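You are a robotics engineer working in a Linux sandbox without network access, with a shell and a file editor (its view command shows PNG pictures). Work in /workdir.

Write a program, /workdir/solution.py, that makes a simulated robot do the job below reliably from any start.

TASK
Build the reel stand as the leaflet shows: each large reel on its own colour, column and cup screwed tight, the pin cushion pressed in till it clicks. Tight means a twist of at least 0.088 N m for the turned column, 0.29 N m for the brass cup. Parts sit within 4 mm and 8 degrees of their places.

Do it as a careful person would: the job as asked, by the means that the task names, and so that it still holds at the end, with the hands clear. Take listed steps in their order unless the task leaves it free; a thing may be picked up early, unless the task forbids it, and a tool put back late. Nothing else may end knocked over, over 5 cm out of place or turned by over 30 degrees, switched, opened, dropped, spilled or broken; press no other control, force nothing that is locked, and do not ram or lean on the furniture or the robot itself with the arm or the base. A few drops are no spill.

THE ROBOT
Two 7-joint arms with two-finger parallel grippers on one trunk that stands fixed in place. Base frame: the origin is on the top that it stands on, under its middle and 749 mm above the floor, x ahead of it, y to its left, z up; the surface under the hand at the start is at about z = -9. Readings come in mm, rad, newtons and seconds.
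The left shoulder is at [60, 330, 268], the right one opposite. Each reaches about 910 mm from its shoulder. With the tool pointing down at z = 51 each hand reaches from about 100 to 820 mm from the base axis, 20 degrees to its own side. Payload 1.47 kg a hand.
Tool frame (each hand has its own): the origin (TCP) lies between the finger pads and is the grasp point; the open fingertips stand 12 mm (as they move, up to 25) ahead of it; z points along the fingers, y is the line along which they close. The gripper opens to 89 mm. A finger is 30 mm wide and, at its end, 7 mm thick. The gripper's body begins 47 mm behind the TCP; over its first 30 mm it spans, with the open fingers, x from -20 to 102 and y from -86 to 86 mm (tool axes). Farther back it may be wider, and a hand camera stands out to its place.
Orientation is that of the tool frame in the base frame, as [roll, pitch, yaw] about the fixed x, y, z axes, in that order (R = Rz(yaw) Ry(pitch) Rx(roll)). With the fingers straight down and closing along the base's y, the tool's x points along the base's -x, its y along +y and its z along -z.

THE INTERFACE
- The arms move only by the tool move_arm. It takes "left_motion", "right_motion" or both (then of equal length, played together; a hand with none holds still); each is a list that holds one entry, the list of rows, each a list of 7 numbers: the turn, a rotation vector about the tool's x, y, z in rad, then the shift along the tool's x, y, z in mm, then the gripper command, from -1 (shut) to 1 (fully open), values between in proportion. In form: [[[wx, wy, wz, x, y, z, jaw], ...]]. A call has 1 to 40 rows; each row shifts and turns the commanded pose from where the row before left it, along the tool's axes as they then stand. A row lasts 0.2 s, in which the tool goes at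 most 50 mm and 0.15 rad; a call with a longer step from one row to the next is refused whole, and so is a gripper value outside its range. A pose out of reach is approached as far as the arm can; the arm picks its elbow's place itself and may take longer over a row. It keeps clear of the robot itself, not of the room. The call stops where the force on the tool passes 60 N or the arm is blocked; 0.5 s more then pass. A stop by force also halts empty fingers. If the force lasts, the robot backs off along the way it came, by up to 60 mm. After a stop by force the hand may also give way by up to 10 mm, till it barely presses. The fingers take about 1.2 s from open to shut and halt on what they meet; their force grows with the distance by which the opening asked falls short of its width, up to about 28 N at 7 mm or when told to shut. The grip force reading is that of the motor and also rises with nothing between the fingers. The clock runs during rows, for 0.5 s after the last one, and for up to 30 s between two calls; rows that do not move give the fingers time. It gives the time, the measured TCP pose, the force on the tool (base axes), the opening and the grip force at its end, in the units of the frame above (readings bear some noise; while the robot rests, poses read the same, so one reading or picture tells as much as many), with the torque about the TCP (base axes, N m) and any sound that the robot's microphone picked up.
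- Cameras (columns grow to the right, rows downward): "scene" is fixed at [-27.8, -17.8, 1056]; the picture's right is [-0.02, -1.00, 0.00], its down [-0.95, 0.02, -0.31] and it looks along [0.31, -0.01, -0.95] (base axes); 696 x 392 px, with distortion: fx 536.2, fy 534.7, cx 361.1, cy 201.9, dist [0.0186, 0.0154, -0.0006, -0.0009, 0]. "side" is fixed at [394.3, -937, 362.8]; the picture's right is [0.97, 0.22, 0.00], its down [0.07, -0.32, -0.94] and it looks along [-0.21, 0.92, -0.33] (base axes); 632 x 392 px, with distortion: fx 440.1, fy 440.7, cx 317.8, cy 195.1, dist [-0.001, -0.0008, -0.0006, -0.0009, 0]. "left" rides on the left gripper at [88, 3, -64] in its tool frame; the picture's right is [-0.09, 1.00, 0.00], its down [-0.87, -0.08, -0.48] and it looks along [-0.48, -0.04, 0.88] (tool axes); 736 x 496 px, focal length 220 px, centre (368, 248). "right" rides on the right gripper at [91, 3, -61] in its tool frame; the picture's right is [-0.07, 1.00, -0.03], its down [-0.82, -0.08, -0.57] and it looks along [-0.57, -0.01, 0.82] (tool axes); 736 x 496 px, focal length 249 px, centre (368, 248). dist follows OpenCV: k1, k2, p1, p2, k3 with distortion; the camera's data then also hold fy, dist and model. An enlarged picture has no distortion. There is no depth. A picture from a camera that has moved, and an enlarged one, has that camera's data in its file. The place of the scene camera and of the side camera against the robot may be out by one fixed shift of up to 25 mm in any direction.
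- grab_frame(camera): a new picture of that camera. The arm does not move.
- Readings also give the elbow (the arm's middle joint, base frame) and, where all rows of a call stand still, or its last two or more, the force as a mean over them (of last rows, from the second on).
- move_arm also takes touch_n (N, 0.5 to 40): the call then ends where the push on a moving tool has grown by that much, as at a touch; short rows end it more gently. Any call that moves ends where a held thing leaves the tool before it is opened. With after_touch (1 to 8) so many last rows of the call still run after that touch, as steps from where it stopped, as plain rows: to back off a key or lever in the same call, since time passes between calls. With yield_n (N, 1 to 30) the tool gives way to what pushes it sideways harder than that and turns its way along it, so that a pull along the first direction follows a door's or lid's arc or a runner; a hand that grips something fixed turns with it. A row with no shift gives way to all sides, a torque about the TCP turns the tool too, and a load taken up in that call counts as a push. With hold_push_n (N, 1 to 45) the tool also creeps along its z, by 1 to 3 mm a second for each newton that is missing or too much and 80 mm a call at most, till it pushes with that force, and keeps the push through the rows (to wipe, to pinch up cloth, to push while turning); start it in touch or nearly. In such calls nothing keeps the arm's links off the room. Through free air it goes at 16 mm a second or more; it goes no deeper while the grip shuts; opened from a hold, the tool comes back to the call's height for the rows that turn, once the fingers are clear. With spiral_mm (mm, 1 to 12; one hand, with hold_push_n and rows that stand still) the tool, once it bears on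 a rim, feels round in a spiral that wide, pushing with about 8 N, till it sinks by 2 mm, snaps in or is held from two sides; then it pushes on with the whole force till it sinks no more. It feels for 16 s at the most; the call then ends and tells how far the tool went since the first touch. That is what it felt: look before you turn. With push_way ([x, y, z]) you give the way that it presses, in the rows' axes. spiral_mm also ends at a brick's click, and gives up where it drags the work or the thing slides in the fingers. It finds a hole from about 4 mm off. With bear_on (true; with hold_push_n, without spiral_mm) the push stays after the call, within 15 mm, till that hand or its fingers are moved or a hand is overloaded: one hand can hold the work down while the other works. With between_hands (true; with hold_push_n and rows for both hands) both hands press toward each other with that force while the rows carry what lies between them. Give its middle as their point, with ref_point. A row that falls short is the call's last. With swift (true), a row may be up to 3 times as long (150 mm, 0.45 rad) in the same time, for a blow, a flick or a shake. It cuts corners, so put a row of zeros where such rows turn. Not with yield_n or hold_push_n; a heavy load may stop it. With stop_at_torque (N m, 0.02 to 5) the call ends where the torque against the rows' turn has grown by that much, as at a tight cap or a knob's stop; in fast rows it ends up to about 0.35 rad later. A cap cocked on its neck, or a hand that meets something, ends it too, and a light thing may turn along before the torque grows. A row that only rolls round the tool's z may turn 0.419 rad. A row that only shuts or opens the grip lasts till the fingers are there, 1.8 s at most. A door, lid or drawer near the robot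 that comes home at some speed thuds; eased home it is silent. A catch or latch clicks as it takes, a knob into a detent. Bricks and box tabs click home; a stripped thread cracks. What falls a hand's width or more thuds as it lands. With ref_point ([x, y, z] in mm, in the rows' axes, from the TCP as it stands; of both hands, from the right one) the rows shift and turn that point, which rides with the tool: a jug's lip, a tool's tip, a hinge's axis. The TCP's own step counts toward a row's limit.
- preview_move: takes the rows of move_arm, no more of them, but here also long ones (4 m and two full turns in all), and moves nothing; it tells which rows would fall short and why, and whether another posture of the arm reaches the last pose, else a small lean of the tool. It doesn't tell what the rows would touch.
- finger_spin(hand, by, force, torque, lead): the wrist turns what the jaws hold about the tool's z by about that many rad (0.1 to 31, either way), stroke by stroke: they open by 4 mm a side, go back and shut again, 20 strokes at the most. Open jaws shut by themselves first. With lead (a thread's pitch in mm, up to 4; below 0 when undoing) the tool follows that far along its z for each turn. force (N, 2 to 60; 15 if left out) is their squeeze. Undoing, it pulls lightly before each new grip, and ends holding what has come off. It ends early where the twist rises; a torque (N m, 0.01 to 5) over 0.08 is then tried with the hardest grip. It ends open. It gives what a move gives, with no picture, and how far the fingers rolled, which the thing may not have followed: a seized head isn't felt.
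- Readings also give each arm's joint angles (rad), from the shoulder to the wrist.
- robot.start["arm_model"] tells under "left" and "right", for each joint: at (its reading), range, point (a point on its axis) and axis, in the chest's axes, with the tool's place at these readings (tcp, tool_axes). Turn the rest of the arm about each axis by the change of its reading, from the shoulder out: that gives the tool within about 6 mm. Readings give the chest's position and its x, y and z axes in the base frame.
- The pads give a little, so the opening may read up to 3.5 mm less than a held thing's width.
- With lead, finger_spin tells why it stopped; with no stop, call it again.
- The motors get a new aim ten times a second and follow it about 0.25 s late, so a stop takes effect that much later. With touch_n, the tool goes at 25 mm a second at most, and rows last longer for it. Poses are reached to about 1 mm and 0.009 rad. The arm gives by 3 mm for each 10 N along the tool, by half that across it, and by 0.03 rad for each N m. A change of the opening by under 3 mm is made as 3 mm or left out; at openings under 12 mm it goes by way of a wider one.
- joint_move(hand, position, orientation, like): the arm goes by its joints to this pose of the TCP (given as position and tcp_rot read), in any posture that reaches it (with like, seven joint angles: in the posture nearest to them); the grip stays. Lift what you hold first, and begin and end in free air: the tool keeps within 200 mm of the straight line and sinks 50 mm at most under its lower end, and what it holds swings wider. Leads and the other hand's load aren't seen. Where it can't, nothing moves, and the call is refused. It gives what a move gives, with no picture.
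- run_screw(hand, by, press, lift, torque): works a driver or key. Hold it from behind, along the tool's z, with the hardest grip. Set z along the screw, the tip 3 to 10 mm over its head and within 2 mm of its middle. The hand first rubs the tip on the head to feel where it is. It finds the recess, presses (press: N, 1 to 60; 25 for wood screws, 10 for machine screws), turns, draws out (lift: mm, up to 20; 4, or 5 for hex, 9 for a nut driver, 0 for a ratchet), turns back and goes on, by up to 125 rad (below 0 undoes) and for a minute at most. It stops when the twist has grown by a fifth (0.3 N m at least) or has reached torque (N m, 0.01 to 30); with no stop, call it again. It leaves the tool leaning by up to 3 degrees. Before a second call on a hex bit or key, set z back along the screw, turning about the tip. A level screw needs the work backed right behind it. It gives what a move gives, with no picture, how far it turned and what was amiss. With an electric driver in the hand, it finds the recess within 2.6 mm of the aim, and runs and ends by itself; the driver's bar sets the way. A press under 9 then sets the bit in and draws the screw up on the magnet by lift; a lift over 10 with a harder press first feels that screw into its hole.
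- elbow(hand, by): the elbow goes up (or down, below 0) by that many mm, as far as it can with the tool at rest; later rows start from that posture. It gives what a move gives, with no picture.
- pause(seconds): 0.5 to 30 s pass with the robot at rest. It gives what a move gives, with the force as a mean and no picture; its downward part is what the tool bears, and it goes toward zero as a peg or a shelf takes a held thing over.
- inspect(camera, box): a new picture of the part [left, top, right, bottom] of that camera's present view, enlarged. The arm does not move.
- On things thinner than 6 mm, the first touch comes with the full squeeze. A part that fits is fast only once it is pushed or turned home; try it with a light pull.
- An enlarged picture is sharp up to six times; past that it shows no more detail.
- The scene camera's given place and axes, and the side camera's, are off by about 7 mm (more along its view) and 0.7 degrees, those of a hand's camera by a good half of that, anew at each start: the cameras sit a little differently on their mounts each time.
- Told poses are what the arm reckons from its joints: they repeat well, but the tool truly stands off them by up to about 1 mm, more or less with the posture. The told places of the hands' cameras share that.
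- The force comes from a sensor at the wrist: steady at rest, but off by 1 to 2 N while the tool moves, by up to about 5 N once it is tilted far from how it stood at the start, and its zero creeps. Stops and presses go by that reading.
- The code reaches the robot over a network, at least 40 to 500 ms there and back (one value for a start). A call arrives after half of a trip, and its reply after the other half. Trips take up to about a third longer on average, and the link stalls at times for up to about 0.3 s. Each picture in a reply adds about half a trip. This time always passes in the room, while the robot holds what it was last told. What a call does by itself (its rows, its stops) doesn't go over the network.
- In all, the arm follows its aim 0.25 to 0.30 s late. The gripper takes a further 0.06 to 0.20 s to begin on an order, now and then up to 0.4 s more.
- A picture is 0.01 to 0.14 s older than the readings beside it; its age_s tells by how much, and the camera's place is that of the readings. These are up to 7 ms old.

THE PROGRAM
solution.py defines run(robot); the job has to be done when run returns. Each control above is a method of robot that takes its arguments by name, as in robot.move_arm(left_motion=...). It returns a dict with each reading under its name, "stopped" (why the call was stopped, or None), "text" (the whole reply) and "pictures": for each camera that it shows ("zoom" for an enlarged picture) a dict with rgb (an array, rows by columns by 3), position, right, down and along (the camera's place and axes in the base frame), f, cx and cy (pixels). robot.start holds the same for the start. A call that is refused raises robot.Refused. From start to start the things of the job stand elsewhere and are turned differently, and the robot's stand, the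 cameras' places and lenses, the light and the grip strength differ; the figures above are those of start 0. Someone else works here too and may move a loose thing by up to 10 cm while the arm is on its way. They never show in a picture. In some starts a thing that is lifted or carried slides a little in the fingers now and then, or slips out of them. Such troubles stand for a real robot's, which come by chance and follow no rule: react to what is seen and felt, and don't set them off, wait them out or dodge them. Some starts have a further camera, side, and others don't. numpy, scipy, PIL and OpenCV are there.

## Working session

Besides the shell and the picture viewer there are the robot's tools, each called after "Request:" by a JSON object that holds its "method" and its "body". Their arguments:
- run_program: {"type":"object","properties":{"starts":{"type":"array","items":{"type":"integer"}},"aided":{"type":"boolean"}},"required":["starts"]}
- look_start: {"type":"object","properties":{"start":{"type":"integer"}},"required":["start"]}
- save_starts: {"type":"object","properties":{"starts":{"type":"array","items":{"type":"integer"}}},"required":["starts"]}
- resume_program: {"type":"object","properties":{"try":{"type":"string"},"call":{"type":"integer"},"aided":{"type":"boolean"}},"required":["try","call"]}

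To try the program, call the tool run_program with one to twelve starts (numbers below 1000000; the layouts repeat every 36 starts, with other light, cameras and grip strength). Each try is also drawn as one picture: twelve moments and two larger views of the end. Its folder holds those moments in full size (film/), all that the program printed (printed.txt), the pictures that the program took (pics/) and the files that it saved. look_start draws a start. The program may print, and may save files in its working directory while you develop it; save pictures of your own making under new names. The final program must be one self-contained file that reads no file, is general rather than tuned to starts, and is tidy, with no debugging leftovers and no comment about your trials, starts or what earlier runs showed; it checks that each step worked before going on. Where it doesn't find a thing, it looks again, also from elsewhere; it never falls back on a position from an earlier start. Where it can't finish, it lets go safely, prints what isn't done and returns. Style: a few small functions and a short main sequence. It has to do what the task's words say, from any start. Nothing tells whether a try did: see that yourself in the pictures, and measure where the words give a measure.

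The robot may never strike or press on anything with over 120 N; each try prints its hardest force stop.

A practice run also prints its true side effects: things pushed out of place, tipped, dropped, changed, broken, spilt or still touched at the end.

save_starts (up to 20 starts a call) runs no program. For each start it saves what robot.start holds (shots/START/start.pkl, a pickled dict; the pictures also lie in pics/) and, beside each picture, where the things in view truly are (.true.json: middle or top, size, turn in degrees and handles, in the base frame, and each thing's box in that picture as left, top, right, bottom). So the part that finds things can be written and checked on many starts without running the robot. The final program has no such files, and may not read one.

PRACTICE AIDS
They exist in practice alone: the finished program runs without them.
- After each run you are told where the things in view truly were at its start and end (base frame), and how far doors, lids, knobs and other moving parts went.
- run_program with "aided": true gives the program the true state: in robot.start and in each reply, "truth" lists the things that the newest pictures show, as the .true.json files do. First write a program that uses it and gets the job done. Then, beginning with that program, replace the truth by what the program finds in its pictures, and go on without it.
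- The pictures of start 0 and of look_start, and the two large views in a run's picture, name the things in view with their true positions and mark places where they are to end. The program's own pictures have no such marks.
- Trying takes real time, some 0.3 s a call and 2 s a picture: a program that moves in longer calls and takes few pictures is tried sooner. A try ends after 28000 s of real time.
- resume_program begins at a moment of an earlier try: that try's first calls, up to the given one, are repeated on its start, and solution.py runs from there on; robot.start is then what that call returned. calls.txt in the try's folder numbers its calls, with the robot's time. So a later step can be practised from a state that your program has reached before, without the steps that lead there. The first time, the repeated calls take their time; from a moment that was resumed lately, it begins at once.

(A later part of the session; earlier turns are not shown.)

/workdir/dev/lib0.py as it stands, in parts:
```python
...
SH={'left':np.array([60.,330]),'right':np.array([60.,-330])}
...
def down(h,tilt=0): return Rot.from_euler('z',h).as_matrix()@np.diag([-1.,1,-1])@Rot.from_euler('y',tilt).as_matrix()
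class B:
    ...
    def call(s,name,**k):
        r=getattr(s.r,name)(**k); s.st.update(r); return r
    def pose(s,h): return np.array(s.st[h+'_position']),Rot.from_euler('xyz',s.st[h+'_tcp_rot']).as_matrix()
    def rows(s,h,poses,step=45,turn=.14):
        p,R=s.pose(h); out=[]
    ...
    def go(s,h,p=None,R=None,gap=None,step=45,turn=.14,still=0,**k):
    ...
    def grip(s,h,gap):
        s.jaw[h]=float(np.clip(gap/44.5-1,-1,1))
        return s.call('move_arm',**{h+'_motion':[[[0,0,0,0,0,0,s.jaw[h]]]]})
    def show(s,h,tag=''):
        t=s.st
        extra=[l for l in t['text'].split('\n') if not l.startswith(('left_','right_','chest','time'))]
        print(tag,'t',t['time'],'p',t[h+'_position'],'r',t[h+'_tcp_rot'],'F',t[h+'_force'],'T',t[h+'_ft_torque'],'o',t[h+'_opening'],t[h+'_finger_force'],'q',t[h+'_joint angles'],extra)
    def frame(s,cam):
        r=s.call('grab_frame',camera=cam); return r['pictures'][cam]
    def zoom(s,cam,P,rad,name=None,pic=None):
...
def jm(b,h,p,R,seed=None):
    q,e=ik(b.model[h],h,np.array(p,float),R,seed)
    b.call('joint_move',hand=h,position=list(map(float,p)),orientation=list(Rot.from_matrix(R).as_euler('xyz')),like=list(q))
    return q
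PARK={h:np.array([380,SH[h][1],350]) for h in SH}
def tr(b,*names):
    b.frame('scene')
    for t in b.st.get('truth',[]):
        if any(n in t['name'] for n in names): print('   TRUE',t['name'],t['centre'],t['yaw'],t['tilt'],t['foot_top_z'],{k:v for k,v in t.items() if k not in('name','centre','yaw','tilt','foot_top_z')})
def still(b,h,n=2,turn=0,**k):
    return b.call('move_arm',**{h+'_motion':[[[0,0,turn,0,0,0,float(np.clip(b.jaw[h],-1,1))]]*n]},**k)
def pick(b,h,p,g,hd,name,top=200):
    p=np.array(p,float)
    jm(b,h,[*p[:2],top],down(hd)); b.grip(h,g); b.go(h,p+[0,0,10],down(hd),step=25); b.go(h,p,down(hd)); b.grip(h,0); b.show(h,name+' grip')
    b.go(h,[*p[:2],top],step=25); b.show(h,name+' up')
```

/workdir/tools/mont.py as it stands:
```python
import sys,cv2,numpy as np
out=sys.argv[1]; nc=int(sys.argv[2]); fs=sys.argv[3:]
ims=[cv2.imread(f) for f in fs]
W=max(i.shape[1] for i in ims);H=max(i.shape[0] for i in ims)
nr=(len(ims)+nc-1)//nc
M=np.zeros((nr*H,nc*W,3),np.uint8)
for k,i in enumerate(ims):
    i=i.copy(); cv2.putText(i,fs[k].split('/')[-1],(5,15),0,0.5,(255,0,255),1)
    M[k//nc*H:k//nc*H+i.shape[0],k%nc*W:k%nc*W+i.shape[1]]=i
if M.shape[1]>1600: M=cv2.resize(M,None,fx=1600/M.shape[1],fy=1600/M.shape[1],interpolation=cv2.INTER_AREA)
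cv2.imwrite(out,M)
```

Request:
{"method": "resume_program", "body": {"try": "009_start39", "call": 41, "aided": true}}

```text
start 39: the program ran to its end; ended at 527 s after 126 calls; force stops 0; side effects: the hand isn't clear of rs cup; picture: runs/010_start39/film.png
truly, at the start (base frame, mm): reel stand base middle [309.0, -6.0, 18.0], turned -93.0 degrees; large red reel middle [467.0, -102.0, 13.0], turned 49.0 degrees; large yellow reel middle [150.0, 39.0, 13.0], turned 128.0 degrees; large green reel middle [402.0, -413.0, 13.0], turned -14.0 degrees; large blue reel middle [234.0, 221.0, 13.0], turned -176.0 degrees; large pink reel middle [466.0, 58.0, 13.0], turned -23.0 degrees; upper tier middle [229.0, -303.0, 5.0], turned -4.0 degrees; brass pin middle [279.0, 259.0, 18.0], turned -32.0 degrees; small white reel middle [333.0, -155.0, 6.0], turned -128.0 degrees; brass pin middle [291.0, 293.0, 18.0], turned 141.0 degrees; small white reel middle [265.0, 148.0, 6.0], turned 137.0 degrees; brass pin middle [304.0, 327.0, 18.0], turned 147.0 degrees; small white reel middle [451.0, -44.0, 6.0], turned 27.0 degrees; brass pin middle [316.0, 361.0, 18.0], turned -136.0 degrees; small white reel middle [414.0, -308.0, 6.0], turned -154.0 degrees; turned column middle [406.0, -183.0, 6.0], turned 80.0 degrees
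truly, at the end (base frame, mm): reel stand base middle [308.0, 8.0, 18.0], turned -99.0 degrees; large red reel middle [249.0, 18.0, 31.0], turned 131.0 degrees; large yellow reel middle [280.0, -46.0, 31.0], turned -80.0 degrees; large green reel middle [350.0, -36.0, 31.0], turned -150.0 degrees; large blue reel middle [361.0, 34.0, 31.0], turned -80.0 degrees; large pink reel middle [298.0, 67.0, 31.0], turned 135.0 degrees; upper tier middle [308.0, 7.0, 95.0], turned 6.0 degrees; brass pin middle [279.0, 259.0, 18.0], turned -32.0 degrees; small white reel middle [333.0, -155.0, 6.0], turned -128.0 degrees; brass pin middle [291.0, 293.0, 18.0], turned 141.0 degrees; small white reel middle [265.0, 148.0, 6.0], turned 137.0 degrees; brass pin middle [304.0, 327.0, 18.0], turned 147.0 degrees; small white reel middle [451.0, -44.0, 6.0], turned 27.0 degrees; brass pin middle [316.0, 361.0, 18.0], turned -136.0 degrees; small white reel middle [414.0, -308.0, 6.0], turned -154.0 degrees; turned column middle [308.0, 8.0, 64.0], turned -36.0 degrees
] r [-3.14, 0.004, -1.262] F [-0.1, -0.5, -1.0] T [0.08, -0.01, 0.0] o 44.0 26.6 q [0.288, -0.105, 0.07, 2.239, 0.003, 1.007, -0.906] ["left joints allow a turn about the tool's z of: [2.094, -4.014]", 'hardest press of base, trunk or arm so far: 35 N', 'stops so far: 1']
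STOP stopped in row 8 (left hand): the force on the tool changed by as much as was asked; the commanded pose now lies on the row's line, as far along as the tool got
touch t 427.6 p [303.6, 2.0, 157.3] r [-3.141, 0.002, 1.771] F [-0.4, -0.6, -0.8] T [0.06, 0.05, 0.0] o 44.0 27.5 q [0.904, -0.11, 0.026, 2.379, 0.005, 0.869, 2.7] ["left joints allow a turn about the tool's z of: [5.76, -0.349]", 'hardest press of base, trunk or arm so far: 35 N', 'stops so far: 1', "stopped in row 8 (left hand): the force on the tool changed by as much as was asked; the commanded pose now lies on the row's line, as far along as the tool got"]
spiral t 445.7 p [305.5, 5.5, 152.1] r [-3.14, 0.007, 1.747] F [-7.8, -0.4, 9.3] T [-0.07, 0.15, -0.02] o 44.0 27.3 q [0.866, -0.108, 0.054, 2.396, 0.014, 0.848, 2.656] ["left joints allow a turn about the tool's z of: [5.76, -0.349]", 'the left tool went since the first touch: [1.4, 3.7, -0.1]', 'hardest press of base, trunk or arm so far: 35 N', 'stops so far: 1']
turn t 449.4 p [306.7, 8.1, 151.7] r [3.138, 0.003, -0.876] F [-5.3, 1.3, 3.6] T [0.21, 0.11, 0.02] o 44.0 27.6 q [0.939, -0.106, -0.023, 2.393, 0.0, 0.859, 0.038] ["left joints allow a turn about the tool's z of: [3.142, -2.967]", 'hardest press of base, trunk or arm so far: 35 N', 'stops so far: 1']
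turn t 452.7 p [307.8, 7.1, 151.0] r [-3.14, 0.003, 2.761] F [-0.2, -0.7, 4.0] T [0.13, 0.06, 0.03] o 44.0 27.1 q [1.023, -0.105, -0.106, 2.395, -0.016, 0.848, -2.594] ["left joints allow a turn about the tool's z of: [0.349, -5.585]", 'hardest press of base, trunk or arm so far: 35 N', 'stops so far: 1']
spin t 526.0 p [307.6, 6.9, 148.5] r [3.138, 0.017, -0.897] F [-0.1, -0.5, 0.0] T [0.09, 0.0, 0.0] o 66.4 0.0 q [0.576, -0.091, 0.337, 2.377, 0.044, 0.869, -0.016] ['hardest press of base, trunk or arm so far: 35 N', 'stops so far: 1', 'fingers rolled: 12.619', 'strokes: 7', 'stopped: the twist at the wrist rose to the torque asked for']
   TRUE reel stand base [308.0, 8.0, 18.0] -99.0 0 [-9.0, 45.0] {'size': [181.0, 181.0, 54.0]}
   TRUE upper tier [308.0, 7.0, 95.0] 6.0 0 [81.0, 109.0] {'size': [123.0, 123.0, 28.0]}
   TRUE turned column [308.0, 8.0, 64.0] -36.0 0 [9.0, 119.0] {'size': [30.0, 30.0, 110.0]}
```

```bash
cd /workdir; tools/pr | sed "s/ {'size.*//"
```

```text
== runs/010_start39
True
grip t 154.1 p [307.3, -3.5, 86.3] F [-0.2, -1.6, 0.7] T [0.0, -0.04, 0.02] o 29.7 28.0 [[4.014, -1.92]]
push t 156.9 p [307.4, -3.7, 86.2] F [-3.4, 3.1, 13.9] T [0.11, 0.05, 0.01] o 29.7 27.5 [[4.014, -1.92]]
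turn t 158.9 p [307.6, -3.7, 86.0] F [-4.3, 3.7, 15.8] T [0.0, 0.05, 0.26] o 29.7 27.5 [[4.014, -2.094]]
turn t 160.9 p [307.8, -3.7, 85.4] F [-4.4, 2.8, 15.3] T [0.08, 0.03, 0.38] o 29.7 27.3 [[4.014, -2.094]]
   TRUE reel stand base [307.0, -3.0, 18.0] -98.0 0 [-9.0, 45.0]
   TRUE turned column [307.0, -3.0, 64.0] -45.0 0 [9.0, 119.0]
   TRUE reel stand base [307.0, -3.0, 18.0] -98.0 0 [-9.0, 45.0]
   TRUE turned column [307.0, -3.0, 64.0] -45.0 0 [9.0, 119.0]
red grip t 180.0 p [466.6, -102.2, 30.0] F [-0.1, 0.1, 0.1] T [0.01, -0.01, 0.01] o 33.2 27.9 [[4.887, -2.793]]
red up t 182.2 p [466.0, -102.5, 200.7] F [0.0, 0.4, -0.2] T [-0.04, 0.01, 0.0] o 33.2 28.5 [[4.014, -1.92]]
over t 184.2 p [244.9, 5.3, 199.6] F [0.1, 0.1, 0.0] T [0.0, 0.01, 0.01] o 33.2 27.0 []
touch t 189.3 p [246.3, 6.1, 81.3] F [0.5, -0.5, 0.4] T [-0.02, -0.01, 0.0] o 33.2 27.1 [[4.887, -1.047], "stopped in row 7 (right hand): touch"]
spiral t 209.5 p [241.9, 6.5, 45.0] F [-2.7, -1.6, 9.0] T [-0.21, 0.04, -0.03] o 32.4 27.7 [[5.061, -1.222], 'the right tool went since the first touch: [-4.0, 0.7, -2.9]']
   TRUE reel stand base [302.0, -2.0, 18.0] -97.0 0 [-9.0, 45.0]
   TRUE large red reel [242.0, 7.0, 31.0] 134.0 0 [9.0, 53.0]
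yellow grip t 223.5 p [150.0, 39.8, 30.4] F [0.0, 0.1, 0.3] T [0.0, 0.03, 0.0] o 32.7 28.0 [[3.316, -2.967]]
yellow up t 225.7 p [150.2, 39.1, 199.3] F [0.4, -0.3, -0.4] T [0.04, 0.06, 0.01] o 32.7 28.0 [[3.491, -2.967]]
over t 230.3 p [275.9, -58.6, 199.5] F [0.3, 0.1, 0.0] T [0.0, 0.05, 0.01] o 32.7 27.7 []
touch t 238.7 p [275.9, -58.2, 48.4] F [0.1, 0.3, 0.7] T [-0.03, 0.02, 0.01] o 32.7 28.2 [[0.175, -5.934], "stopped in row 24 (right hand): touch"]
   TRUE reel stand base [302.0, -2.0, 18.0] -97.0 0 [-9.0, 45.0]
   TRUE large yellow reel [277.0, -57.0, 31.0] -78.0 0 [9.0, 53.0]
green grip t 255.6 p [402.0, -412.7, 30.6] F [-0.1, 0.1, 0.1] T [0.0, -0.01, 0.01] o 33.2 27.5 [[4.887, -1.222]]
green up t 257.8 p [401.6, -413.1, 199.8] F [0.0, 0.2, -0.2] T [-0.02, 0.0, 0.0] o 33.2 28.1 [[5.76, -1.396]]
over t 262.6 p [346.7, -44.4, 199.9] F [0.3, 0.3, -0.2] T [-0.03, 0.04, 0.01] o 33.2 28.1 []
touch t 270.9 p [347.8, -44.0, 48.7] F [-0.1, 0.3, 0.5] T [-0.05, 0.01, 0.01] o 33.2 28.2 [[1.571, -4.712], "stopped in row 24 (right hand): touch"]
   TRUE reel stand base [302.0, -2.0, 18.0] -97.0 0 [-9.0, 45.0]
   TRUE large green reel [347.0, -44.0, 31.0] -147.0 0 [9.0, 53.0]
blue grip t 287.0 p [234.0, 221.1, 35.1] F [0.1, -0.4, 0.0] T [0.07, 0.03, 0.0] o 33.2 28.0 [[2.269, 0.0], 'hardest press of base, trunk or arm so far: 35 N', 'stops so far: 1']
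blue up t 289.2 p [233.8, 220.8, 200.6] F [-0.2, -0.5, -0.1] T [0.09, -0.03, 0.0] o 33.2 28.3 [[3.84, -3.316], 'hardest press of base, trunk or arm so far: 35 N', 'stops so far: 1']
over t 292.6 p [356.3, 28.2, 200.1] F [0.0, -0.5, 0.2] T [0.08, 0.01, 0.0] o 33.2 27.9 ['hardest press of base, trunk or arm so far: 35 N', 'stops so far: 1']
touch t 297.0 p [356.1, 27.8, 86.6] F [-0.9, -1.4, 0.6] T [0.07, 0.06, 0.0] o 33.2 28.0 [[4.363, -1.745], 'hardest press of base, trunk or arm so far: 35 N', 'stops so far: 1', "stopped in row 4 (left hand): touch"]
spiral t 317.4 p [356.4, 26.8, 52.0] F [3.9, 3.6, 6.1] T [0.32, -0.08, 0.01] o 32.4 27.8 [[5.061, -1.745], 'the left tool went since the first touch: [0.6, -0.6, -1.9]', 'hardest press of base, trunk or arm so far: 35 N', 'stops so far: 1']
   TRUE reel stand base [303.0, 1.0, 18.0] -99.0 0 [-9.0, 45.0]
   TRUE large blue reel [357.0, 27.0, 31.0] -80.0 0 [9.0, 53.0]
pink grip t 331.4 p [465.6, 58.2, 29.7] F [0.5, -1.0, 0.2] T [0.15, 0.04, 0.0] o 33.2 27.8 [[3.316, -4.189], 'hardest press of base, trunk or arm so far: 35 N', 'stops so far: 1']
pink up t 333.8 p [465.9, 57.9, 200.6] F [0.2, -0.6, -0.4] T [0.1, 0.02, 0.0] o 33.2 27.7 [[2.443, -3.491], 'hardest press of base, trunk or arm so far: 35 N', 'stops so far: 1']
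over t 338.3 p [293.0, 62.0, 200.3] F [0.1, -0.9, -0.1] T [0.16, 0.01, 0.0] o 33.2 27.7 ['hardest press of base, trunk or arm so far: 35 N', 'stops so far: 1']
touch t 343.4 p [293.5, 61.8, 81.1] F [0.8, -2.4, -0.1] T [0.05, -0.08, 0.0] o 32.7 27.9 [[5.76, -0.524], 'hardest press of base, trunk or arm so far: 35 N', 'stops so far: 1', "stopped in row 7 (left hand): touch"]
spiral t 365.0 p [293.6, 60.3, 46.9] F [3.1, 1.5, 7.9] T [0.23, 0.08, -0.04] o 32.4 27.9 [[5.585, -0.349], 'the left tool went since the first touch: [0.2, -0.7, -1.3]', 'hardest press of base, trunk or arm so far: 35 N', 'stops so far: 1']
   TRUE reel stand base [304.0, 3.0, 18.0] -99.0 0 [-9.0, 45.0]
   TRUE large pink reel [293.0, 62.0, 31.0] 136.0 0 [9.0, 53.0]
tier grip t 384.1 p [230.1, -302.8, 33.3] F [-0.1, 0.4, 0.5] T [-0.1, 0.07, -0.03] o 28.1 27.8 [[0.0, 0.0], 'hardest press of base, trunk or arm so far: 35 N', 'stops so far: 1']
tier up t 386.3 p [225.8, -305.1, 201.1] F [0.2, 0.3, -1.3] T [-0.03, 0.04, -0.01] o 28.1 28.0 [[2.443, -2.793], 'hardest press of base, trunk or arm so far: 35 N', 'stops so far: 1']
   TRUE upper tier [303.0, 3.0, 171.0] -4.0 1 [156.0, 187.0]
touch t 397.5 p [304.2, 2.1, 124.0] F [0.2, 0.5, 0.3] T [-0.02, 0.01, 0.0] o 28.1 27.6 [[2.094, -4.014], 'hardest press of base, trunk or arm so far: 35 N', 'stops so far: 1', "stopped in row 26 (right hand): touch"]
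   TRUE reel stand base [304.0, 3.0, 18.0] -99.0 0 [-9.0, 45.0]
   TRUE upper tier [303.0, 2.0, 95.0] -4.0 1 [80.0, 111.0]
   TRUE turned column [304.0, 3.0, 64.0] -45.0 0 [9.0, 119.0]
   TRUE reel stand base [304.0, 3.0, 18.0] -99.0 0 [-9.0, 45.0]
   TRUE upper tier [303.0, 2.0, 95.0] -4.0 0 [81.0, 109.0]
cup grip t 416.0 p [461.7, 180.7, 30.1] F [-0.1, -0.5, 0.2] T [0.08, -0.01, -0.01] o 44.0 27.7 [[2.967, -4.712], 'hardest press of base, trunk or arm so far: 35 N', 'stops so far: 1']
cup up t 418.2 p [461.3, 180.2, 200.5] F [-0.1, -0.5, -1.0] T [0.08, -0.01, 0.0] o 44.0 26.6 [[2.094, -4.014], 'hardest press of base, trunk or arm so far: 35 N', 'stops so far: 1']
touch t 427.6 p [303.6, 2.0, 157.3] F [-0.4, -0.6, -0.8] T [0.06, 0.05, 0.0] o 44.0 27.5 [[5.76, -0.349], 'hardest press of base, trunk or arm so far: 35 N', 'stops so far: 1', "stopped in row 8 (left hand): touch"]
spiral t 445.7 p [305.5, 5.5, 152.1] F [-7.8, -0.4, 9.3] T [-0.07, 0.15, -0.02] o 44.0 27.3 [[5.76, -0.349], 'the left tool went since the first touch: [1.4, 3.7, -0.1]', 'hardest press of base, trunk or arm so far: 35 N', 'stops so far: 1']
turn t 449.4 p [306.7, 8.1, 151.7] F [-5.3, 1.3, 3.6] T [0.21, 0.11, 0.02] o 44.0 27.6 [[3.142, -2.967], 'hardest press of base, trunk or arm so far: 35 N', 'stops so far: 1']
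turn t 452.7 p [307.8, 7.1, 151.0] F [-0.2, -0.7, 4.0] T [0.13, 0.06, 0.03] o 44.0 27.1 [[0.349, -5.585], 'hardest press of base, trunk or arm so far: 35 N', 'stops so far: 1']
spin t 526.0 p [307.6, 6.9, 148.5] F [-0.1, -0.5, 0.0] T [0.09, 0.0, 0.0] o 66.4 0.0 ['hardest press of base, trunk or arm so far: 35 N', 'stops so far: 1', 'fingers rolled: 12.619', 'strokes: 7', 'stopped: the twist at the wrist rose to the torque asked for']
   TRUE reel stand base [308.0, 8.0, 18.0] -99.0 0 [-9.0, 45.0]
   TRUE upper tier [308.0, 7.0, 95.0] 6.0 0 [81.0, 109.0]
   TRUE turned column [308.0, 8.0, 64.0] -36.0 0 [9.0, 119.0]
```

```bash
cd /workdir && grep -B2 -A0 "^blue grip" runs/010_start39/printed.txt | cut -c1-500;  grep "^tier grip" runs/010_start39/printed.txt | cut -c1-300; cd runs/010_start39; python3 ../../tools/mont.py /tmp/o.png 3 ../009_start39/a.png t.png u.png w.png tierown.png cupown.png
```

```text
   TRUE reel stand base [302.0, -2.0, 18.0] -97.0 0 [-9.0, 45.0] {'size': [181.0, 181.0, 54.0]}
   TRUE large green reel [347.0, -44.0, 31.0] -147.0 0 [9.0, 53.0] {'size': [34.0, 32.0, 44.0]}
blue grip t 287.0 p [234.0, 221.1, 35.1] r [3.138, -0.004, -1.094] F [0.1, -0.4, 0.0] T [0.07, 0.03, 0.0] o 33.2 28.0 q [0.321, -0.532, 0.407, 3.161, 0.429, 0.517, -0.796] ["left joints allow a turn about the tool's z of: [2.269, 0.0]", 'hardest press of base, trunk or arm so far: 35 N', 'stops so far: 1']
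tier grip t 384.1 p [230.1, -302.8, 33.3] r [3.131, 0.01, -0.001] F [-0.1, 0.4, 0.5] T [-0.1, 0.07, -0.03] o 28.1 27.8 q [0.939, -2.018, -1.651, 3.161, -1.639, 2.033, 0.962] ["right joints allow a turn about the tool's z of: [0.0, 0.0]", 'hardest press of base, trunk or arm so far: 35 N', 'stops so 
```

View /tmp/o.png

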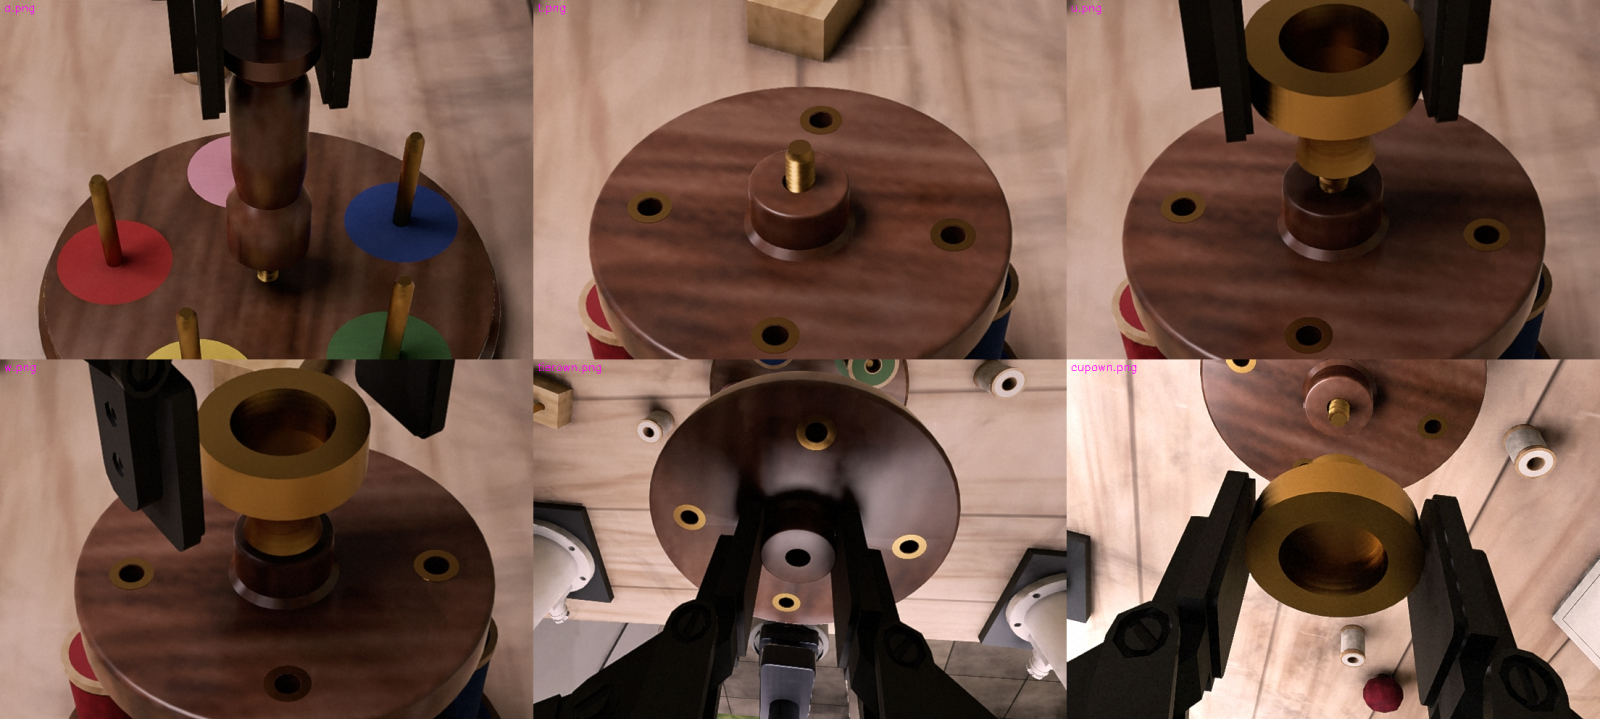

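```bash
cd /workdir && sed -n 85,108p runs/010_start39/calls.txt | cut -c1-250; tail -2 runs/010_start39/calls.txt
python3 - <<'E'
import re
s=open('/workdir/dev/lib0.py').read()
s=s.replace("s.st.update(r); return r","s.st.update(r)\n        if r['stopped'] and name!='move_arm': print('JSTOP',name,r['stopped'])\n        return r")
s=s.replace("('left_','right_','chest','time')","('left_','right_','chest','time','hardest','stops so')")
open('/workdir/dev/lib0.py','w').write(s)
E
cat > dev/e7.py <<'E'
def tier(b):
    b.frame('scene')
    t=[t for t in b.st['truth'] if 'tier' in t['name']][0]; return np.array(t['centre'][:2]),np.radians(t['yaw'])
def run(robot):
    b=B(robot); b.model=robot.start['arm_model']
    h='left'
    c,yaw=tier(b); az=np.arctan2(-336,249); R=down(az+np.pi+1)
    b.go(h,[*c,145],R); b.grip(h,0); b.show(h,'grip')
    still(b,h,10,hold_push_n=15); b.show(h,'push')
    for i in range(12):
        b.call('move_arm',left_motion=[[[0,0,.02,0,0,0,-1]]*3+[[0,0,0,0,0,0,-1]]*3],hold_push_n=15); b.show(h,'turn')
        if b.st['left_ft_torque'][2]>.38: break
    tr(b,'column','base','tier')
    b.grip(h,60); b.go(h,[*c,230]); tr(b,'column','base','tier')
    for k,p in enumerate(([279.4,259],[291.4,293],[304,327],[316,361])):
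        c,yaw=tier(b); a=yaw+k*np.pi/2; t=c+43.2*np.array([np.cos(a),np.sin(a)])
        pick(b,h,[*p,45],22,np.pi*.9,'pin',230)
        R=down(a+np.pi); jm(b,h,[*t,230],R); b.zoom(h,b.pose(h)[0]-[0,0,30],30,f'own{k}'); b.go(h,[*t,160],R,step=25); b.go(h,[*t,148],R); b.zoom('right',[*t,100],25,f'a{k}'); b.zoom(h,[*t,95],20,f'b{k}')
        for z in (142,139,136,133,130):
            b.go(h,[*t,z],R,step=1.5,still=2); b.show(h,'step')
            if b.st['left_force'][2]>4: break
        if b.pose(h)[0][2]>138: still(b,h,3,hold_push_n=8,spiral_mm=3); b.show(h,'spiral')
        still(b,h,6,hold_push_n=12); b.show(h,'push')
        b.grip(h,18); b.go(h,[*t,230],step=25); tr(b,'brass pin','base'); b.zoom('right',[*c,110],70,f'c{k}')
    jm(b,h,PARK[h],down(np.pi)); h='right'
    for k,p in enumerate(([333,-155],[265,148],[451,-44],[414,-308])):
        c,yaw=tier(b); a=yaw+k*np.pi/2; t=c+43.2*np.array([np.cos(a),np.sin(a)])
        pick(b,h,[*p,25],40,np.pi*1.45,'small',230)
        R=down(a+np.pi); jm(b,h,[*t,230],R); b.zoom(h,b.pose(h)[0]-[0,0,20],30,f'sown{k}'); b.go(h,[*t,175],R,step=25); b.go(h,[*t,170],R)
        b.go(h,[*t,125],R,step=3,touch_n=6); b.show(h,'touch')
        b.grip(h,35); b.go(h,[*t,230],step=25); tr(b,'small','base')
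    jm(b,'left',[330,250,200],down(np.pi/2,.9))
    c,yaw=tier(b)
    pick(b,h,[472,-378,27],60,np.pi*1.3,'cush',230)
    R=down(yaw+np.pi*1.25); jm(b,h,[*c,230],R); b.zoom(h,b.pose(h)[0]-[0,0,20],40,'kown'); b.go(h,[*c,185],R); b.zoom('left',[*c,140],50,'k0')
    for z in range(177,155,-2):
        b.go(h,[*c,z],R,step=1.5,still=2); b.show(h,'step')
        if b.st['right_force'][2]>30: break
    b.zoom('left',[*c,140],50,'k1')
    b.grip(h,56); b.go(h,[*c,220]); b.grip(h,10); b.go(h,[*c,198]); b.zoom('left',[*c,140],50,'k2')
    b.go(h,[*c,175],step=2,touch_n=4); b.show(h,'touch')
    for f in (10,20,30,40):
        still(b,h,8,hold_push_n=f); b.show(h,'push')
    b.go(h,[*c,230]); b.zoom('left',[*c,140],50,'k3'); tr(b,'cup','cush','tier')
    for h in SH: jm(b,h,PARK[h],down(np.pi))
E
cat dev/lib0.py dev/e7.py > solution.py
```

```text
85 250.7 s move_arm
86 252.9 s move_arm
87 253.9 s move_arm
88 255.6 s move_arm
89 257.8 s move_arm
90 262.6 s joint_move
91 264.4 s move_arm
92 265.4 s move_arm
93 270.9 s move_arm
94 272.4 s move_arm
95 274.6 s move_arm
96 274.9 s grab_frame
97 277.8 s joint_move
98 278.1 s grab_frame
99 281.1 s joint_move
100 282.1 s move_arm
101 284.3 s move_arm
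102 285.4 s move_arm
103 287.0 s move_arm
104 289.2 s move_arm
105 292.6 s joint_move
106 294.4 s move_arm
107 295.4 s move_arm
108 297.0 s move_arm
166 526.3 s inspect
167 526.7 s grab_frame
```

Request:
{"method": "resume_program", "body": {"try": "010_start39", "call": 167, "aided": true}}

```text
start 39: the program ran to its end; ended at 856 s after 198 calls; force stops 0; side effects: none; picture: runs/011_start39/film.png
truly, at the start (base frame, mm): reel stand base middle [309.0, -6.0, 18.0], turned -93.0 degrees; large red reel middle [467.0, -102.0, 13.0], turned 49.0 degrees; large yellow reel middle [150.0, 39.0, 13.0], turned 128.0 degrees; large green reel middle [402.0, -413.0, 13.0], turned -14.0 degrees; large blue reel middle [234.0, 221.0, 13.0], turned -176.0 degrees; large pink reel middle [466.0, 58.0, 13.0], turned -23.0 degrees; upper tier middle [229.0, -303.0, 5.0], turned -4.0 degrees; brass pin middle [279.0, 259.0, 18.0], turned -32.0 degrees; small white reel middle [333.0, -155.0, 6.0], turned -128.0 degrees; brass pin middle [291.0, 293.0, 18.0], turned 141.0 degrees; small white reel middle [265.0, 148.0, 6.0], turned 137.0 degrees; brass pin middle [304.0, 327.0, 18.0], turned 147.0 degrees; small white reel middle [451.0, -44.0, 6.0], turned 27.0 degrees; brass pin middle [316.0, 361.0, 18.0], turned -136.0 degrees; small white reel middle [414.0, -308.0, 6.0], turned -154.0 degrees; turned column middle [406.0, -183.0, 6.0], turned 80.0 degrees
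truly, at the end (base frame, mm): reel stand base middle [308.0, 7.0, 18.0], turned -100.0 degrees; large red reel middle [250.0, 18.0, 31.0], turned 131.0 degrees; large yellow reel middle [281.0, -46.0, 31.0], turned -80.0 degrees; large green reel middle [351.0, -37.0, 31.0], turned -150.0 degrees; large blue reel middle [362.0, 33.0, 31.0], turned -80.0 degrees; large pink reel middle [299.0, 66.0, 31.0], turned 135.0 degrees; upper tier middle [309.0, 7.0, 95.0], turned -3.0 degrees; brass pin middle [353.0, 4.0, 106.0], turned -16.0 degrees; small white reel middle [348.0, -227.0, 6.0], turned -133.0 degrees; brass pin middle [310.0, 50.0, 106.0], turned -113.0 degrees; small white reel middle [310.0, 50.0, 111.0], turned 142.0 degrees; brass pin middle [265.0, 8.0, 106.0], turned -19.0 degrees; small white reel middle [265.0, 8.0, 111.0], turned 124.0 degrees; brass pin middle [307.0, -38.0, 106.0], turned 148.0 degrees; small white reel middle [306.0, -37.0, 111.0], turned 33.0 degrees; turned column middle [308.0, 7.0, 64.0], turned -44.0 degrees
0.909, 0.18] ["right joints allow a turn about the tool's z of: [2.793, -3.142]"]
step t 825.3 p [308.8, 6.6, 168.9] r [3.142, -0.001, 0.747] F [0.5, 1.2, 10.3] T [0.01, 0.16, 0.0] o 43.2 26.3 q [0.853, -0.096, 0.08, 2.328, 0.01, 0.909, 0.18] ["right joints allow a turn about the tool's z of: [2.793, -3.142]"]
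step t 827.3 p [308.6, 6.7, 167.9] r [-3.138, -0.009, 0.754] F [0.5, 0.5, 18.3] T [-0.09, 0.15, -0.02] o 43.2 27.0 q [0.852, -0.099, 0.08, 2.335, 0.012, 0.895, 0.171] ["right joints allow a turn about the tool's z of: [2.793, -3.142]", 'heard: snap']
step t 829.5 p [308.8, 7.2, 167.9] r [-3.142, -0.002, 0.751] F [-2.6, -5.4, 31.5] T [0.02, 0.23, -0.01] o 43.2 27.1 q [0.852, -0.093, 0.082, 2.327, 0.01, 0.906, 0.176] ["right joints allow a turn about the tool's z of: [2.793, -3.142]"]
STOP stopped in row 9 (right hand): the force on the tool changed by as much as was asked; the commanded pose now lies on the row's line, as far along as the tool got
touch t 838.7 p [307.8, 5.7, 187.1] r [3.14, 0.018, 0.75] F [0.2, 0.0, 1.2] T [-0.06, 0.11, 0.0] o 10.0 0.0 q [0.843, -0.113, 0.089, 2.285, 0.014, 0.986, 0.173] ["right joints allow a turn about the tool's z of: [2.793, -3.142]", "stopped in row 9 (right hand): the force on the tool changed by as much as was asked; the commanded pose now lies on the row's line, as far along as the tool got"]
push t 841.1 p [307.8, 6.0, 186.8] r [3.141, 0.016, 0.75] F [-2.6, -3.5, 10.1] T [-0.14, 0.19, 0.0] o 10.0 0.1 q [0.841, -0.113, 0.091, 2.286, 0.014, 0.983, 0.173] ["right joints allow a turn about the tool's z of: [2.793, -3.142]"]
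push t 843.5 p [307.9, 6.2, 186.6] r [3.141, 0.014, 0.75] F [-6.6, -6.6, 19.7] T [-0.2, 0.32, -0.01] o 10.0 0.3 q [0.841, -0.113, 0.091, 2.286, 0.016, 0.981, 0.171] ["right joints allow a turn about the tool's z of: [2.793, -3.142]"]
push t 846.0 p [308.0, 6.7, 186.7] r [3.139, 0.011, 0.751] F [-9.2, -10.7, 30.7] T [-0.31, 0.34, -0.02] o 10.8 1.3 q [0.841, -0.115, 0.093, 2.29, 0.014, 0.976, 0.175] ["right joints allow a turn about the tool's z of: [2.793, -3.142]"]
push t 848.4 p [308.1, 7.0, 186.6] r [3.139, 0.009, 0.751] F [-12.4, -14.7, 40.6] T [-0.42, 0.37, -0.02] o 11.1 2.8 q [0.84, -0.113, 0.094, 2.29, 0.012, 0.974, 0.176] ["right joints allow a turn about the tool's z of: [2.793, -3.142]"]
STOP stopped in row 1 (right hand): the held thing left the tool; the commanded pose is now the measured one
   TRUE upper tier [309.0, 7.0, 95.0] -3.0 0 [81.0, 109.0] {'size': [123.0, 123.0, 28.0]}
```

```bash
cd /workdir; tools/pr | sed "s/ {'size.*//; s/\[\[[-0-9., ]*\]//" | grep -v "TRUE.*\(-4.0, 40\|-9.0, 21\)" | cut -c1-250
```

```text
== runs/011_start39
grip t 531.9 p [308.2, 7.3, 144.9] F [0.1, 0.1, 0.5] T [0.03, 0.03, -0.01] o 44.0 27.4 ]
push t 534.8 p [308.3, 7.1, 144.9] F [-5.3, 6.6, 16.2] T [0.16, 0.17, -0.01] o 44.0 27.7 ]
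turn t 536.8 p [308.4, 7.0, 144.9] F [-5.6, 6.5, 15.7] T [0.15, 0.14, 0.08] o 44.0 27.3 ]
turn t 538.8 p [308.4, 6.9, 144.9] F [-5.4, 6.6, 15.5] T [0.12, 0.18, 0.08] o 44.0 27.7 ]
turn t 540.9 p [308.4, 6.8, 144.9] F [-4.7, 5.3, 13.6] T [0.16, 0.14, 0.07] o 44.0 27.8 ]
turn t 542.9 p [309.1, 6.7, 144.6] F [-3.6, 6.4, 16.3] T [0.14, 0.13, 0.31] o 43.5 27.0 ]
turn t 544.9 p [309.4, 6.4, 143.4] F [-3.1, 5.9, 14.7] T [0.11, 0.03, 0.26] o 43.5 26.5 ]
turn t 546.9 p [309.7, 6.1, 142.7] F [-3.7, 7.2, 16.7] T [0.08, 0.03, 0.12] o 42.9 24.6 ]
turn t 549.0 p [309.7, 5.9, 142.1] F [-1.5, 4.1, 15.2] T [0.16, 0.12, 0.43] o 42.4 24.1 ]
   TRUE reel stand base [308.0, 7.0, 18.0] -100.0 0 [-9.0, 45.0]
   TRUE upper tier [308.0, 6.0, 95.0] -5.0 0 [81.0, 109.0]
   TRUE turned column [308.0, 7.0, 64.0] -46.0 0 [9.0, 119.0]
   TRUE reel stand base [308.0, 7.0, 18.0] -100.0 0 [-9.0, 45.0]
   TRUE upper tier [308.0, 6.0, 95.0] -4.0 0 [81.0, 109.0]
   TRUE turned column [308.0, 7.0, 64.0] -46.0 0 [9.0, 119.0]
pin grip t 563.5 p [278.8, 258.6, 44.8] F [0.0, 0.0, -0.1] T [0.01, 0.01, -0.01] o 6.8 27.8 ]
pin up t 566.0 p [279.8, 259.4, 230.1] F [0.2, -0.4, -0.4] T [0.07, 0.03, -0.01] o 6.8 27.1 ]
step t 574.6 p [351.2, 3.4, 142.4] F [0.0, -0.7, -0.3] T [0.0, -0.03, 0.0] o 6.8 27.7 ]
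step t 576.4 p [351.4, 3.1, 138.8] F [0.2, 0.0, 0.0] T [0.02, 0.03, 0.0] o 6.8 28.1 ]
step t 578.0 p [351.4, 2.6, 135.9] F [0.2, 0.0, -0.2] T [0.02, -0.02, 0.0] o 6.8 27.8 ]
step t 579.7 p [351.3, 3.0, 134.2] F [2.2, -0.9, 0.4] T [-0.02, -0.14, 0.0] o 6.8 27.7 ]
step t 581.5 p [351.2, 3.1, 133.1] F [1.4, 1.7, 7.3] T [0.07, -0.05, 0.0] o 6.8 27.4 ]
push t 583.5 p [351.2, 2.2, 133.1] F [-0.2, 0.8, 10.9] T [0.06, 0.02, 0.0] o 6.8 27.7 ]
   TRUE reel stand base [308.0, 7.0, 18.0] -100.0 0 [-9.0, 45.0]
   TRUE brass pin [352.0, 3.0, 106.0] -18.0 0 [84.0, 128.0]
pin grip t 597.4 p [291.6, 293.0, 45.1] F [-0.2, -0.1, 0.0] T [0.03, -0.01, 0.0] o 6.8 27.6 ]
pin up t 599.9 p [291.1, 293.6, 230.3] F [-0.2, -0.3, -0.3] T [0.05, -0.02, -0.01] o 6.8 27.9 ]
step t 609.6 p [311.2, 49.3, 145.4] F [-1.9, 3.1, 6.8] T [0.09, 0.07, -0.01] o 6.8 27.6 ]
spiral t 613.3 p [311.3, 50.5, 133.4] F [-0.1, 0.2, 0.5] T [0.0, 0.01, -0.01] o 6.8 28.0 , 'the left tool went since the first touch: [-0.1, 1.1, -11.8]', 'stopped in row 3 (left hand): it sank and bears again, or is held from two sides; the commande
push t 615.3 p [311.8, 50.4, 133.4] F [-4.3, 4.6, 11.7] T [0.14, 0.13, -0.02] o 6.8 27.7 ]
   TRUE reel stand base [308.0, 7.0, 18.0] -100.0 0 [-9.0, 45.0]
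   TRUE brass pin [352.0, 3.0, 106.0] -18.0 0 [84.0, 128.0]
   TRUE brass pin [312.0, 50.0, 106.0] -115.0 0 [84.0, 128.0]
pin grip t 630.7 p [303.7, 327.5, 44.9] F [-0.4, 0.1, 0.3] T [-0.01, -0.06, -0.01] o 6.8 28.0 ]
pin up t 633.1 p [303.6, 327.6, 229.6] F [-0.1, 0.0, -0.1] T [0.02, -0.02, 0.0] o 6.8 28.0 ]
step t 642.2 p [265.5, 8.9, 145.3] F [-0.7, 1.4, 6.0] T [0.03, -0.02, 0.0] o 6.8 27.9 ]
spiral t 645.9 p [264.2, 10.7, 133.2] F [-0.2, -0.2, 1.0] T [0.0, 0.03, 0.01] o 6.8 27.1 , 'the left tool went since the first touch: [-1.5, 1.5, -12.1]', 'stopped in row 3 (left hand): it sank and bears again, or is held from two sides; the commande
push t 647.9 p [264.0, 9.3, 133.1] F [-1.8, 2.6, 10.5] T [0.16, 0.07, 0.01] o 6.8 27.5 ]
   TRUE reel stand base [308.0, 7.0, 18.0] -100.0 0 [-9.0, 45.0]
   TRUE brass pin [352.0, 4.0, 106.0] -17.0 0 [84.0, 128.0]
   TRUE brass pin [311.0, 50.0, 106.0] -114.0 0 [84.0, 128.0]
   TRUE brass pin [264.0, 9.0, 106.0] -19.0 0 [84.0, 128.0]
pin grip t 662.4 p [316.0, 360.1, 45.5] F [-0.5, -0.1, -0.1] T [0.04, -0.08, 0.0] o 6.8 27.7 ]
pin up t 664.8 p [315.9, 360.8, 230.1] F [-0.4, 0.0, 0.0] T [0.03, -0.05, 0.0] o 6.8 28.0 ]
step t 674.7 p [305.9, -38.5, 144.9] F [-1.1, -0.5, 4.5] T [-0.01, 0.01, 0.0] o 6.8 27.8 ]
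spiral t 677.3 p [305.8, -38.6, 133.6] F [-0.7, -0.5, 1.2] T [0.07, -0.05, 0.01] o 6.8 27.7 , 'the left tool went since the first touch: [0.2, -0.1, -11.2]', 'stopped in row 3 (left hand): it sank and bears again, or is held from two sides; the comma
push t 679.3 p [306.6, -39.6, 133.6] F [-2.6, 3.4, 11.6] T [0.16, 0.06, 0.02] o 6.8 28.1 ]
   TRUE reel stand base [308.0, 7.0, 18.0] -100.0 0 [-9.0, 45.0]
   TRUE brass pin [352.0, 5.0, 106.0] -16.0 0 [84.0, 128.0]
   TRUE brass pin [310.0, 50.0, 106.0] -113.0 0 [84.0, 128.0]
   TRUE brass pin [264.0, 8.0, 106.0] -18.0 0 [84.0, 128.0]
   TRUE brass pin [307.0, -38.0, 106.0] 148.0 0 [84.0, 128.0]
small grip t 695.8 p [333.5, -154.7, 25.3] F [0.7, 0.6, 0.2] T [-0.07, 0.1, 0.0] o 0.0 20.0 ]
small up t 698.4 p [332.3, -155.6, 229.5] F [0.7, 0.4, 0.2] T [-0.04, 0.1, 0.0] o 0.0 19.8 ]
touch t 707.0 p [351.4, 5.6, 152.7] F [0.3, 0.4, 1.3] T [-0.05, 0.06, 0.0] o 0.0 22.3 , "stopped in row 10 (right hand): touch"]
   TRUE reel stand base [308.0, 7.0, 18.0] -100.0 0 [-9.0, 45.0]
small grip t 719.9 p [265.2, 148.5, 24.3] F [0.7, 0.3, 0.5] T [-0.05, 0.12, 0.0] o 25.1 27.4 ]
small up t 722.5 p [264.3, 148.5, 230.3] F [0.5, 0.5, -0.2] T [-0.06, 0.08, 0.0] o 25.1 28.0 ]
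touch t 731.3 p [309.6, 49.6, 129.9] F [0.7, 0.1, 1.0] T [-0.05, 0.12, 0.01] o 25.1 27.8 , "stopped in row 16 (right hand): touch"]
   TRUE reel stand base [308.0, 7.0, 18.0] -100.0 0 [-9.0, 45.0]
   TRUE small white reel [309.0, 49.0, 111.0] 143.0 0 [96.0, 126.0]
small grip t 745.1 p [451.2, -44.0, 25.4] F [0.5, 0.5, 0.4] T [-0.06, 0.09, 0.0] o 25.1 27.8 ]
small up t 747.7 p [450.4, -44.4, 229.8] F [0.7, 0.5, -0.1] T [-0.06, 0.11, 0.0] o 25.1 28.0 ]
touch t 757.2 p [264.7, 7.9, 131.0] F [0.6, 0.0, 1.1] T [0.0, 0.12, 0.01] o 25.1 28.1 , "stopped in row 16 (right hand): touch"]
   TRUE reel stand base [308.0, 7.0, 18.0] -100.0 0 [-9.0, 45.0]
   TRUE small white reel [309.0, 49.0, 111.0] 142.0 0 [96.0, 126.0]
   TRUE small white reel [265.0, 8.0, 111.0] 124.0 0 [96.0, 126.0]
small grip t 771.1 p [414.1, -308.3, 25.8] F [0.7, 0.2, 0.6] T [-0.01, 0.1, 0.0] o 25.1 27.7 ]
small up t 773.7 p [413.5, -308.0, 230.1] F [0.9, 0.1, -0.1] T [0.01, 0.14, 0.0] o 25.1 27.5 ]
touch t 785.8 p [306.5, -37.2, 131.4] F [0.7, 0.4, 0.7] T [-0.01, 0.11, 0.0] o 25.1 28.3 , "stopped in row 15 (right hand): touch"]
   TRUE reel stand base [308.0, 7.0, 18.0] -100.0 0 [-9.0, 45.0]
   TRUE small white reel [309.0, 49.0, 111.0] 142.0 0 [96.0, 126.0]
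   TRUE small white reel [265.0, 8.0, 111.0] 124.0 0 [96.0, 126.0]
   TRUE small white reel [306.0, -37.0, 111.0] 33.0 0 [96.0, 126.0]
cush grip t 805.6 p [471.6, -378.2, 27.0] F [0.7, 0.6, 0.1] T [-0.06, 0.11, 0.0] o 43.2 27.2 ]
cush up t 808.3 p [471.5, -378.4, 230.5] F [1.0, 0.4, -0.3] T [-0.04, 0.15, -0.01] o 43.2 26.4 ]
step t 815.3 p [308.1, 5.4, 177.1] F [1.0, 0.6, 0.2] T [-0.06, 0.15, 0.0] o 43.2 26.8 ]
step t 816.9 p [307.4, 6.8, 174.9] F [1.1, 0.5, 0.2] T [-0.05, 0.17, 0.0] o 43.2 27.0 ]
step t 818.6 p [308.2, 5.9, 173.6] F [1.1, 0.7, 0.1] T [-0.04, 0.13, 0.0] o 43.2 26.9 ]
step t 820.2 p [308.5, 6.5, 170.4] F [0.9, 1.3, 0.1] T [0.0, 0.1, 0.0] o 43.2 26.8 ]
step t 821.8 p [308.2, 6.6, 169.9] F [2.1, 2.7, 0.7] T [0.0, 0.07, 0.0] o 43.2 26.7 ]
step t 823.5 p [308.6, 6.5, 169.0] F [2.6, 3.8, 3.7] T [0.06, 0.12, 0.0] o 43.2 27.0 ]
step t 825.3 p [308.8, 6.6, 168.9] F [0.5, 1.2, 10.3] T [0.01, 0.16, 0.0] o 43.2 26.3 ]
step t 827.3 p [308.6, 6.7, 167.9] F [0.5, 0.5, 18.3] T [-0.09, 0.15, -0.02] o 43.2 27.0 , 'heard: snap']
step t 829.5 p [308.8, 7.2, 167.9] F [-2.6, -5.4, 31.5] T [0.02, 0.23, -0.01] o 43.2 27.1 ]
touch t 838.7 p [307.8, 5.7, 187.1] F [0.2, 0.0, 1.2] T [-0.06, 0.11, 0.0] o 10.0 0.0 , "stopped in row 9 (right hand): touch"]
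push t 841.1 p [307.8, 6.0, 186.8] F [-2.6, -3.5, 10.1] T [-0.14, 0.19, 0.0] o 10.0 0.1 ]
push t 843.5 p [307.9, 6.2, 186.6] F [-6.6, -6.6, 19.7] T [-0.2, 0.32, -0.01] o 10.0 0.3 ]
push t 846.0 p [308.0, 6.7, 186.7] F [-9.2, -10.7, 30.7] T [-0.31, 0.34, -0.02] o 10.8 1.3 ]
push t 848.4 p [308.1, 7.0, 186.6] F [-12.4, -14.7, 40.6] T [-0.42, 0.37, -0.02] o 11.1 2.8 ]
   TRUE upper tier [309.0, 7.0, 95.0] -3.0 0 [81.0, 109.0]
```

```bash
cd /workdir && cat > dev/e8.py <<'E'
def run(robot):
    b=B(robot); b.model=robot.start['arm_model']
    h='left'; c=np.array([307.3,-3.4]); az=np.arctan2(-336,249); R=down(az+np.pi+.3)
    # right hand presses the base
    a=np.radians(-98-90+72+36); u=np.array([np.cos(a),np.sin(a),0]); tip=np.array([*c,9])+72*u
    RH=Rot.from_rotvec(np.cross([0,0,1],u)*.7).as_matrix()@down(a+np.pi/2)
    b.grip('right',0); jm(b,'right',tip-RH[:,2]*25+[0,0,60],RH); b.go('right',tip-RH[:,2]*25+[0,0,10],RH); still(b,'right',12,hold_push_n=20,bear_on=True,push_way=list(RH.T@[0,0,-1])); b.show('right','hold'); b.frame('side')
    b.go(h,[*c,88],R); b.grip(h,0); b.show(h,'grip')
    def turn(d,n):
        for i in range(n):
            b.call('move_arm',left_motion=[[[0,0,d/2,0,0,d*.1,-1]]*2+[[0,0,0,0,0,0,-1]]*2])
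            T=b.st['left_ft_torque'][2]
            print(round(np.degrees(b.st['left_tcp_rot'][2]),1),T,b.st['left_opening'],b.st['left_force'],b.st.get('heard','') if 'heard' in b.st['text'] else '')
            if T>lim: break
        tr(b,'column','base')
    lim=.25
    turn(.04,10); turn(-.04,6); turn(-.15,8); turn(.1,20)
    lim=.8; turn(.04,12); turn(-.04,8)
E
cat dev/lib0.py dev/e8.py > solution.py
```

```text
(no output)
```

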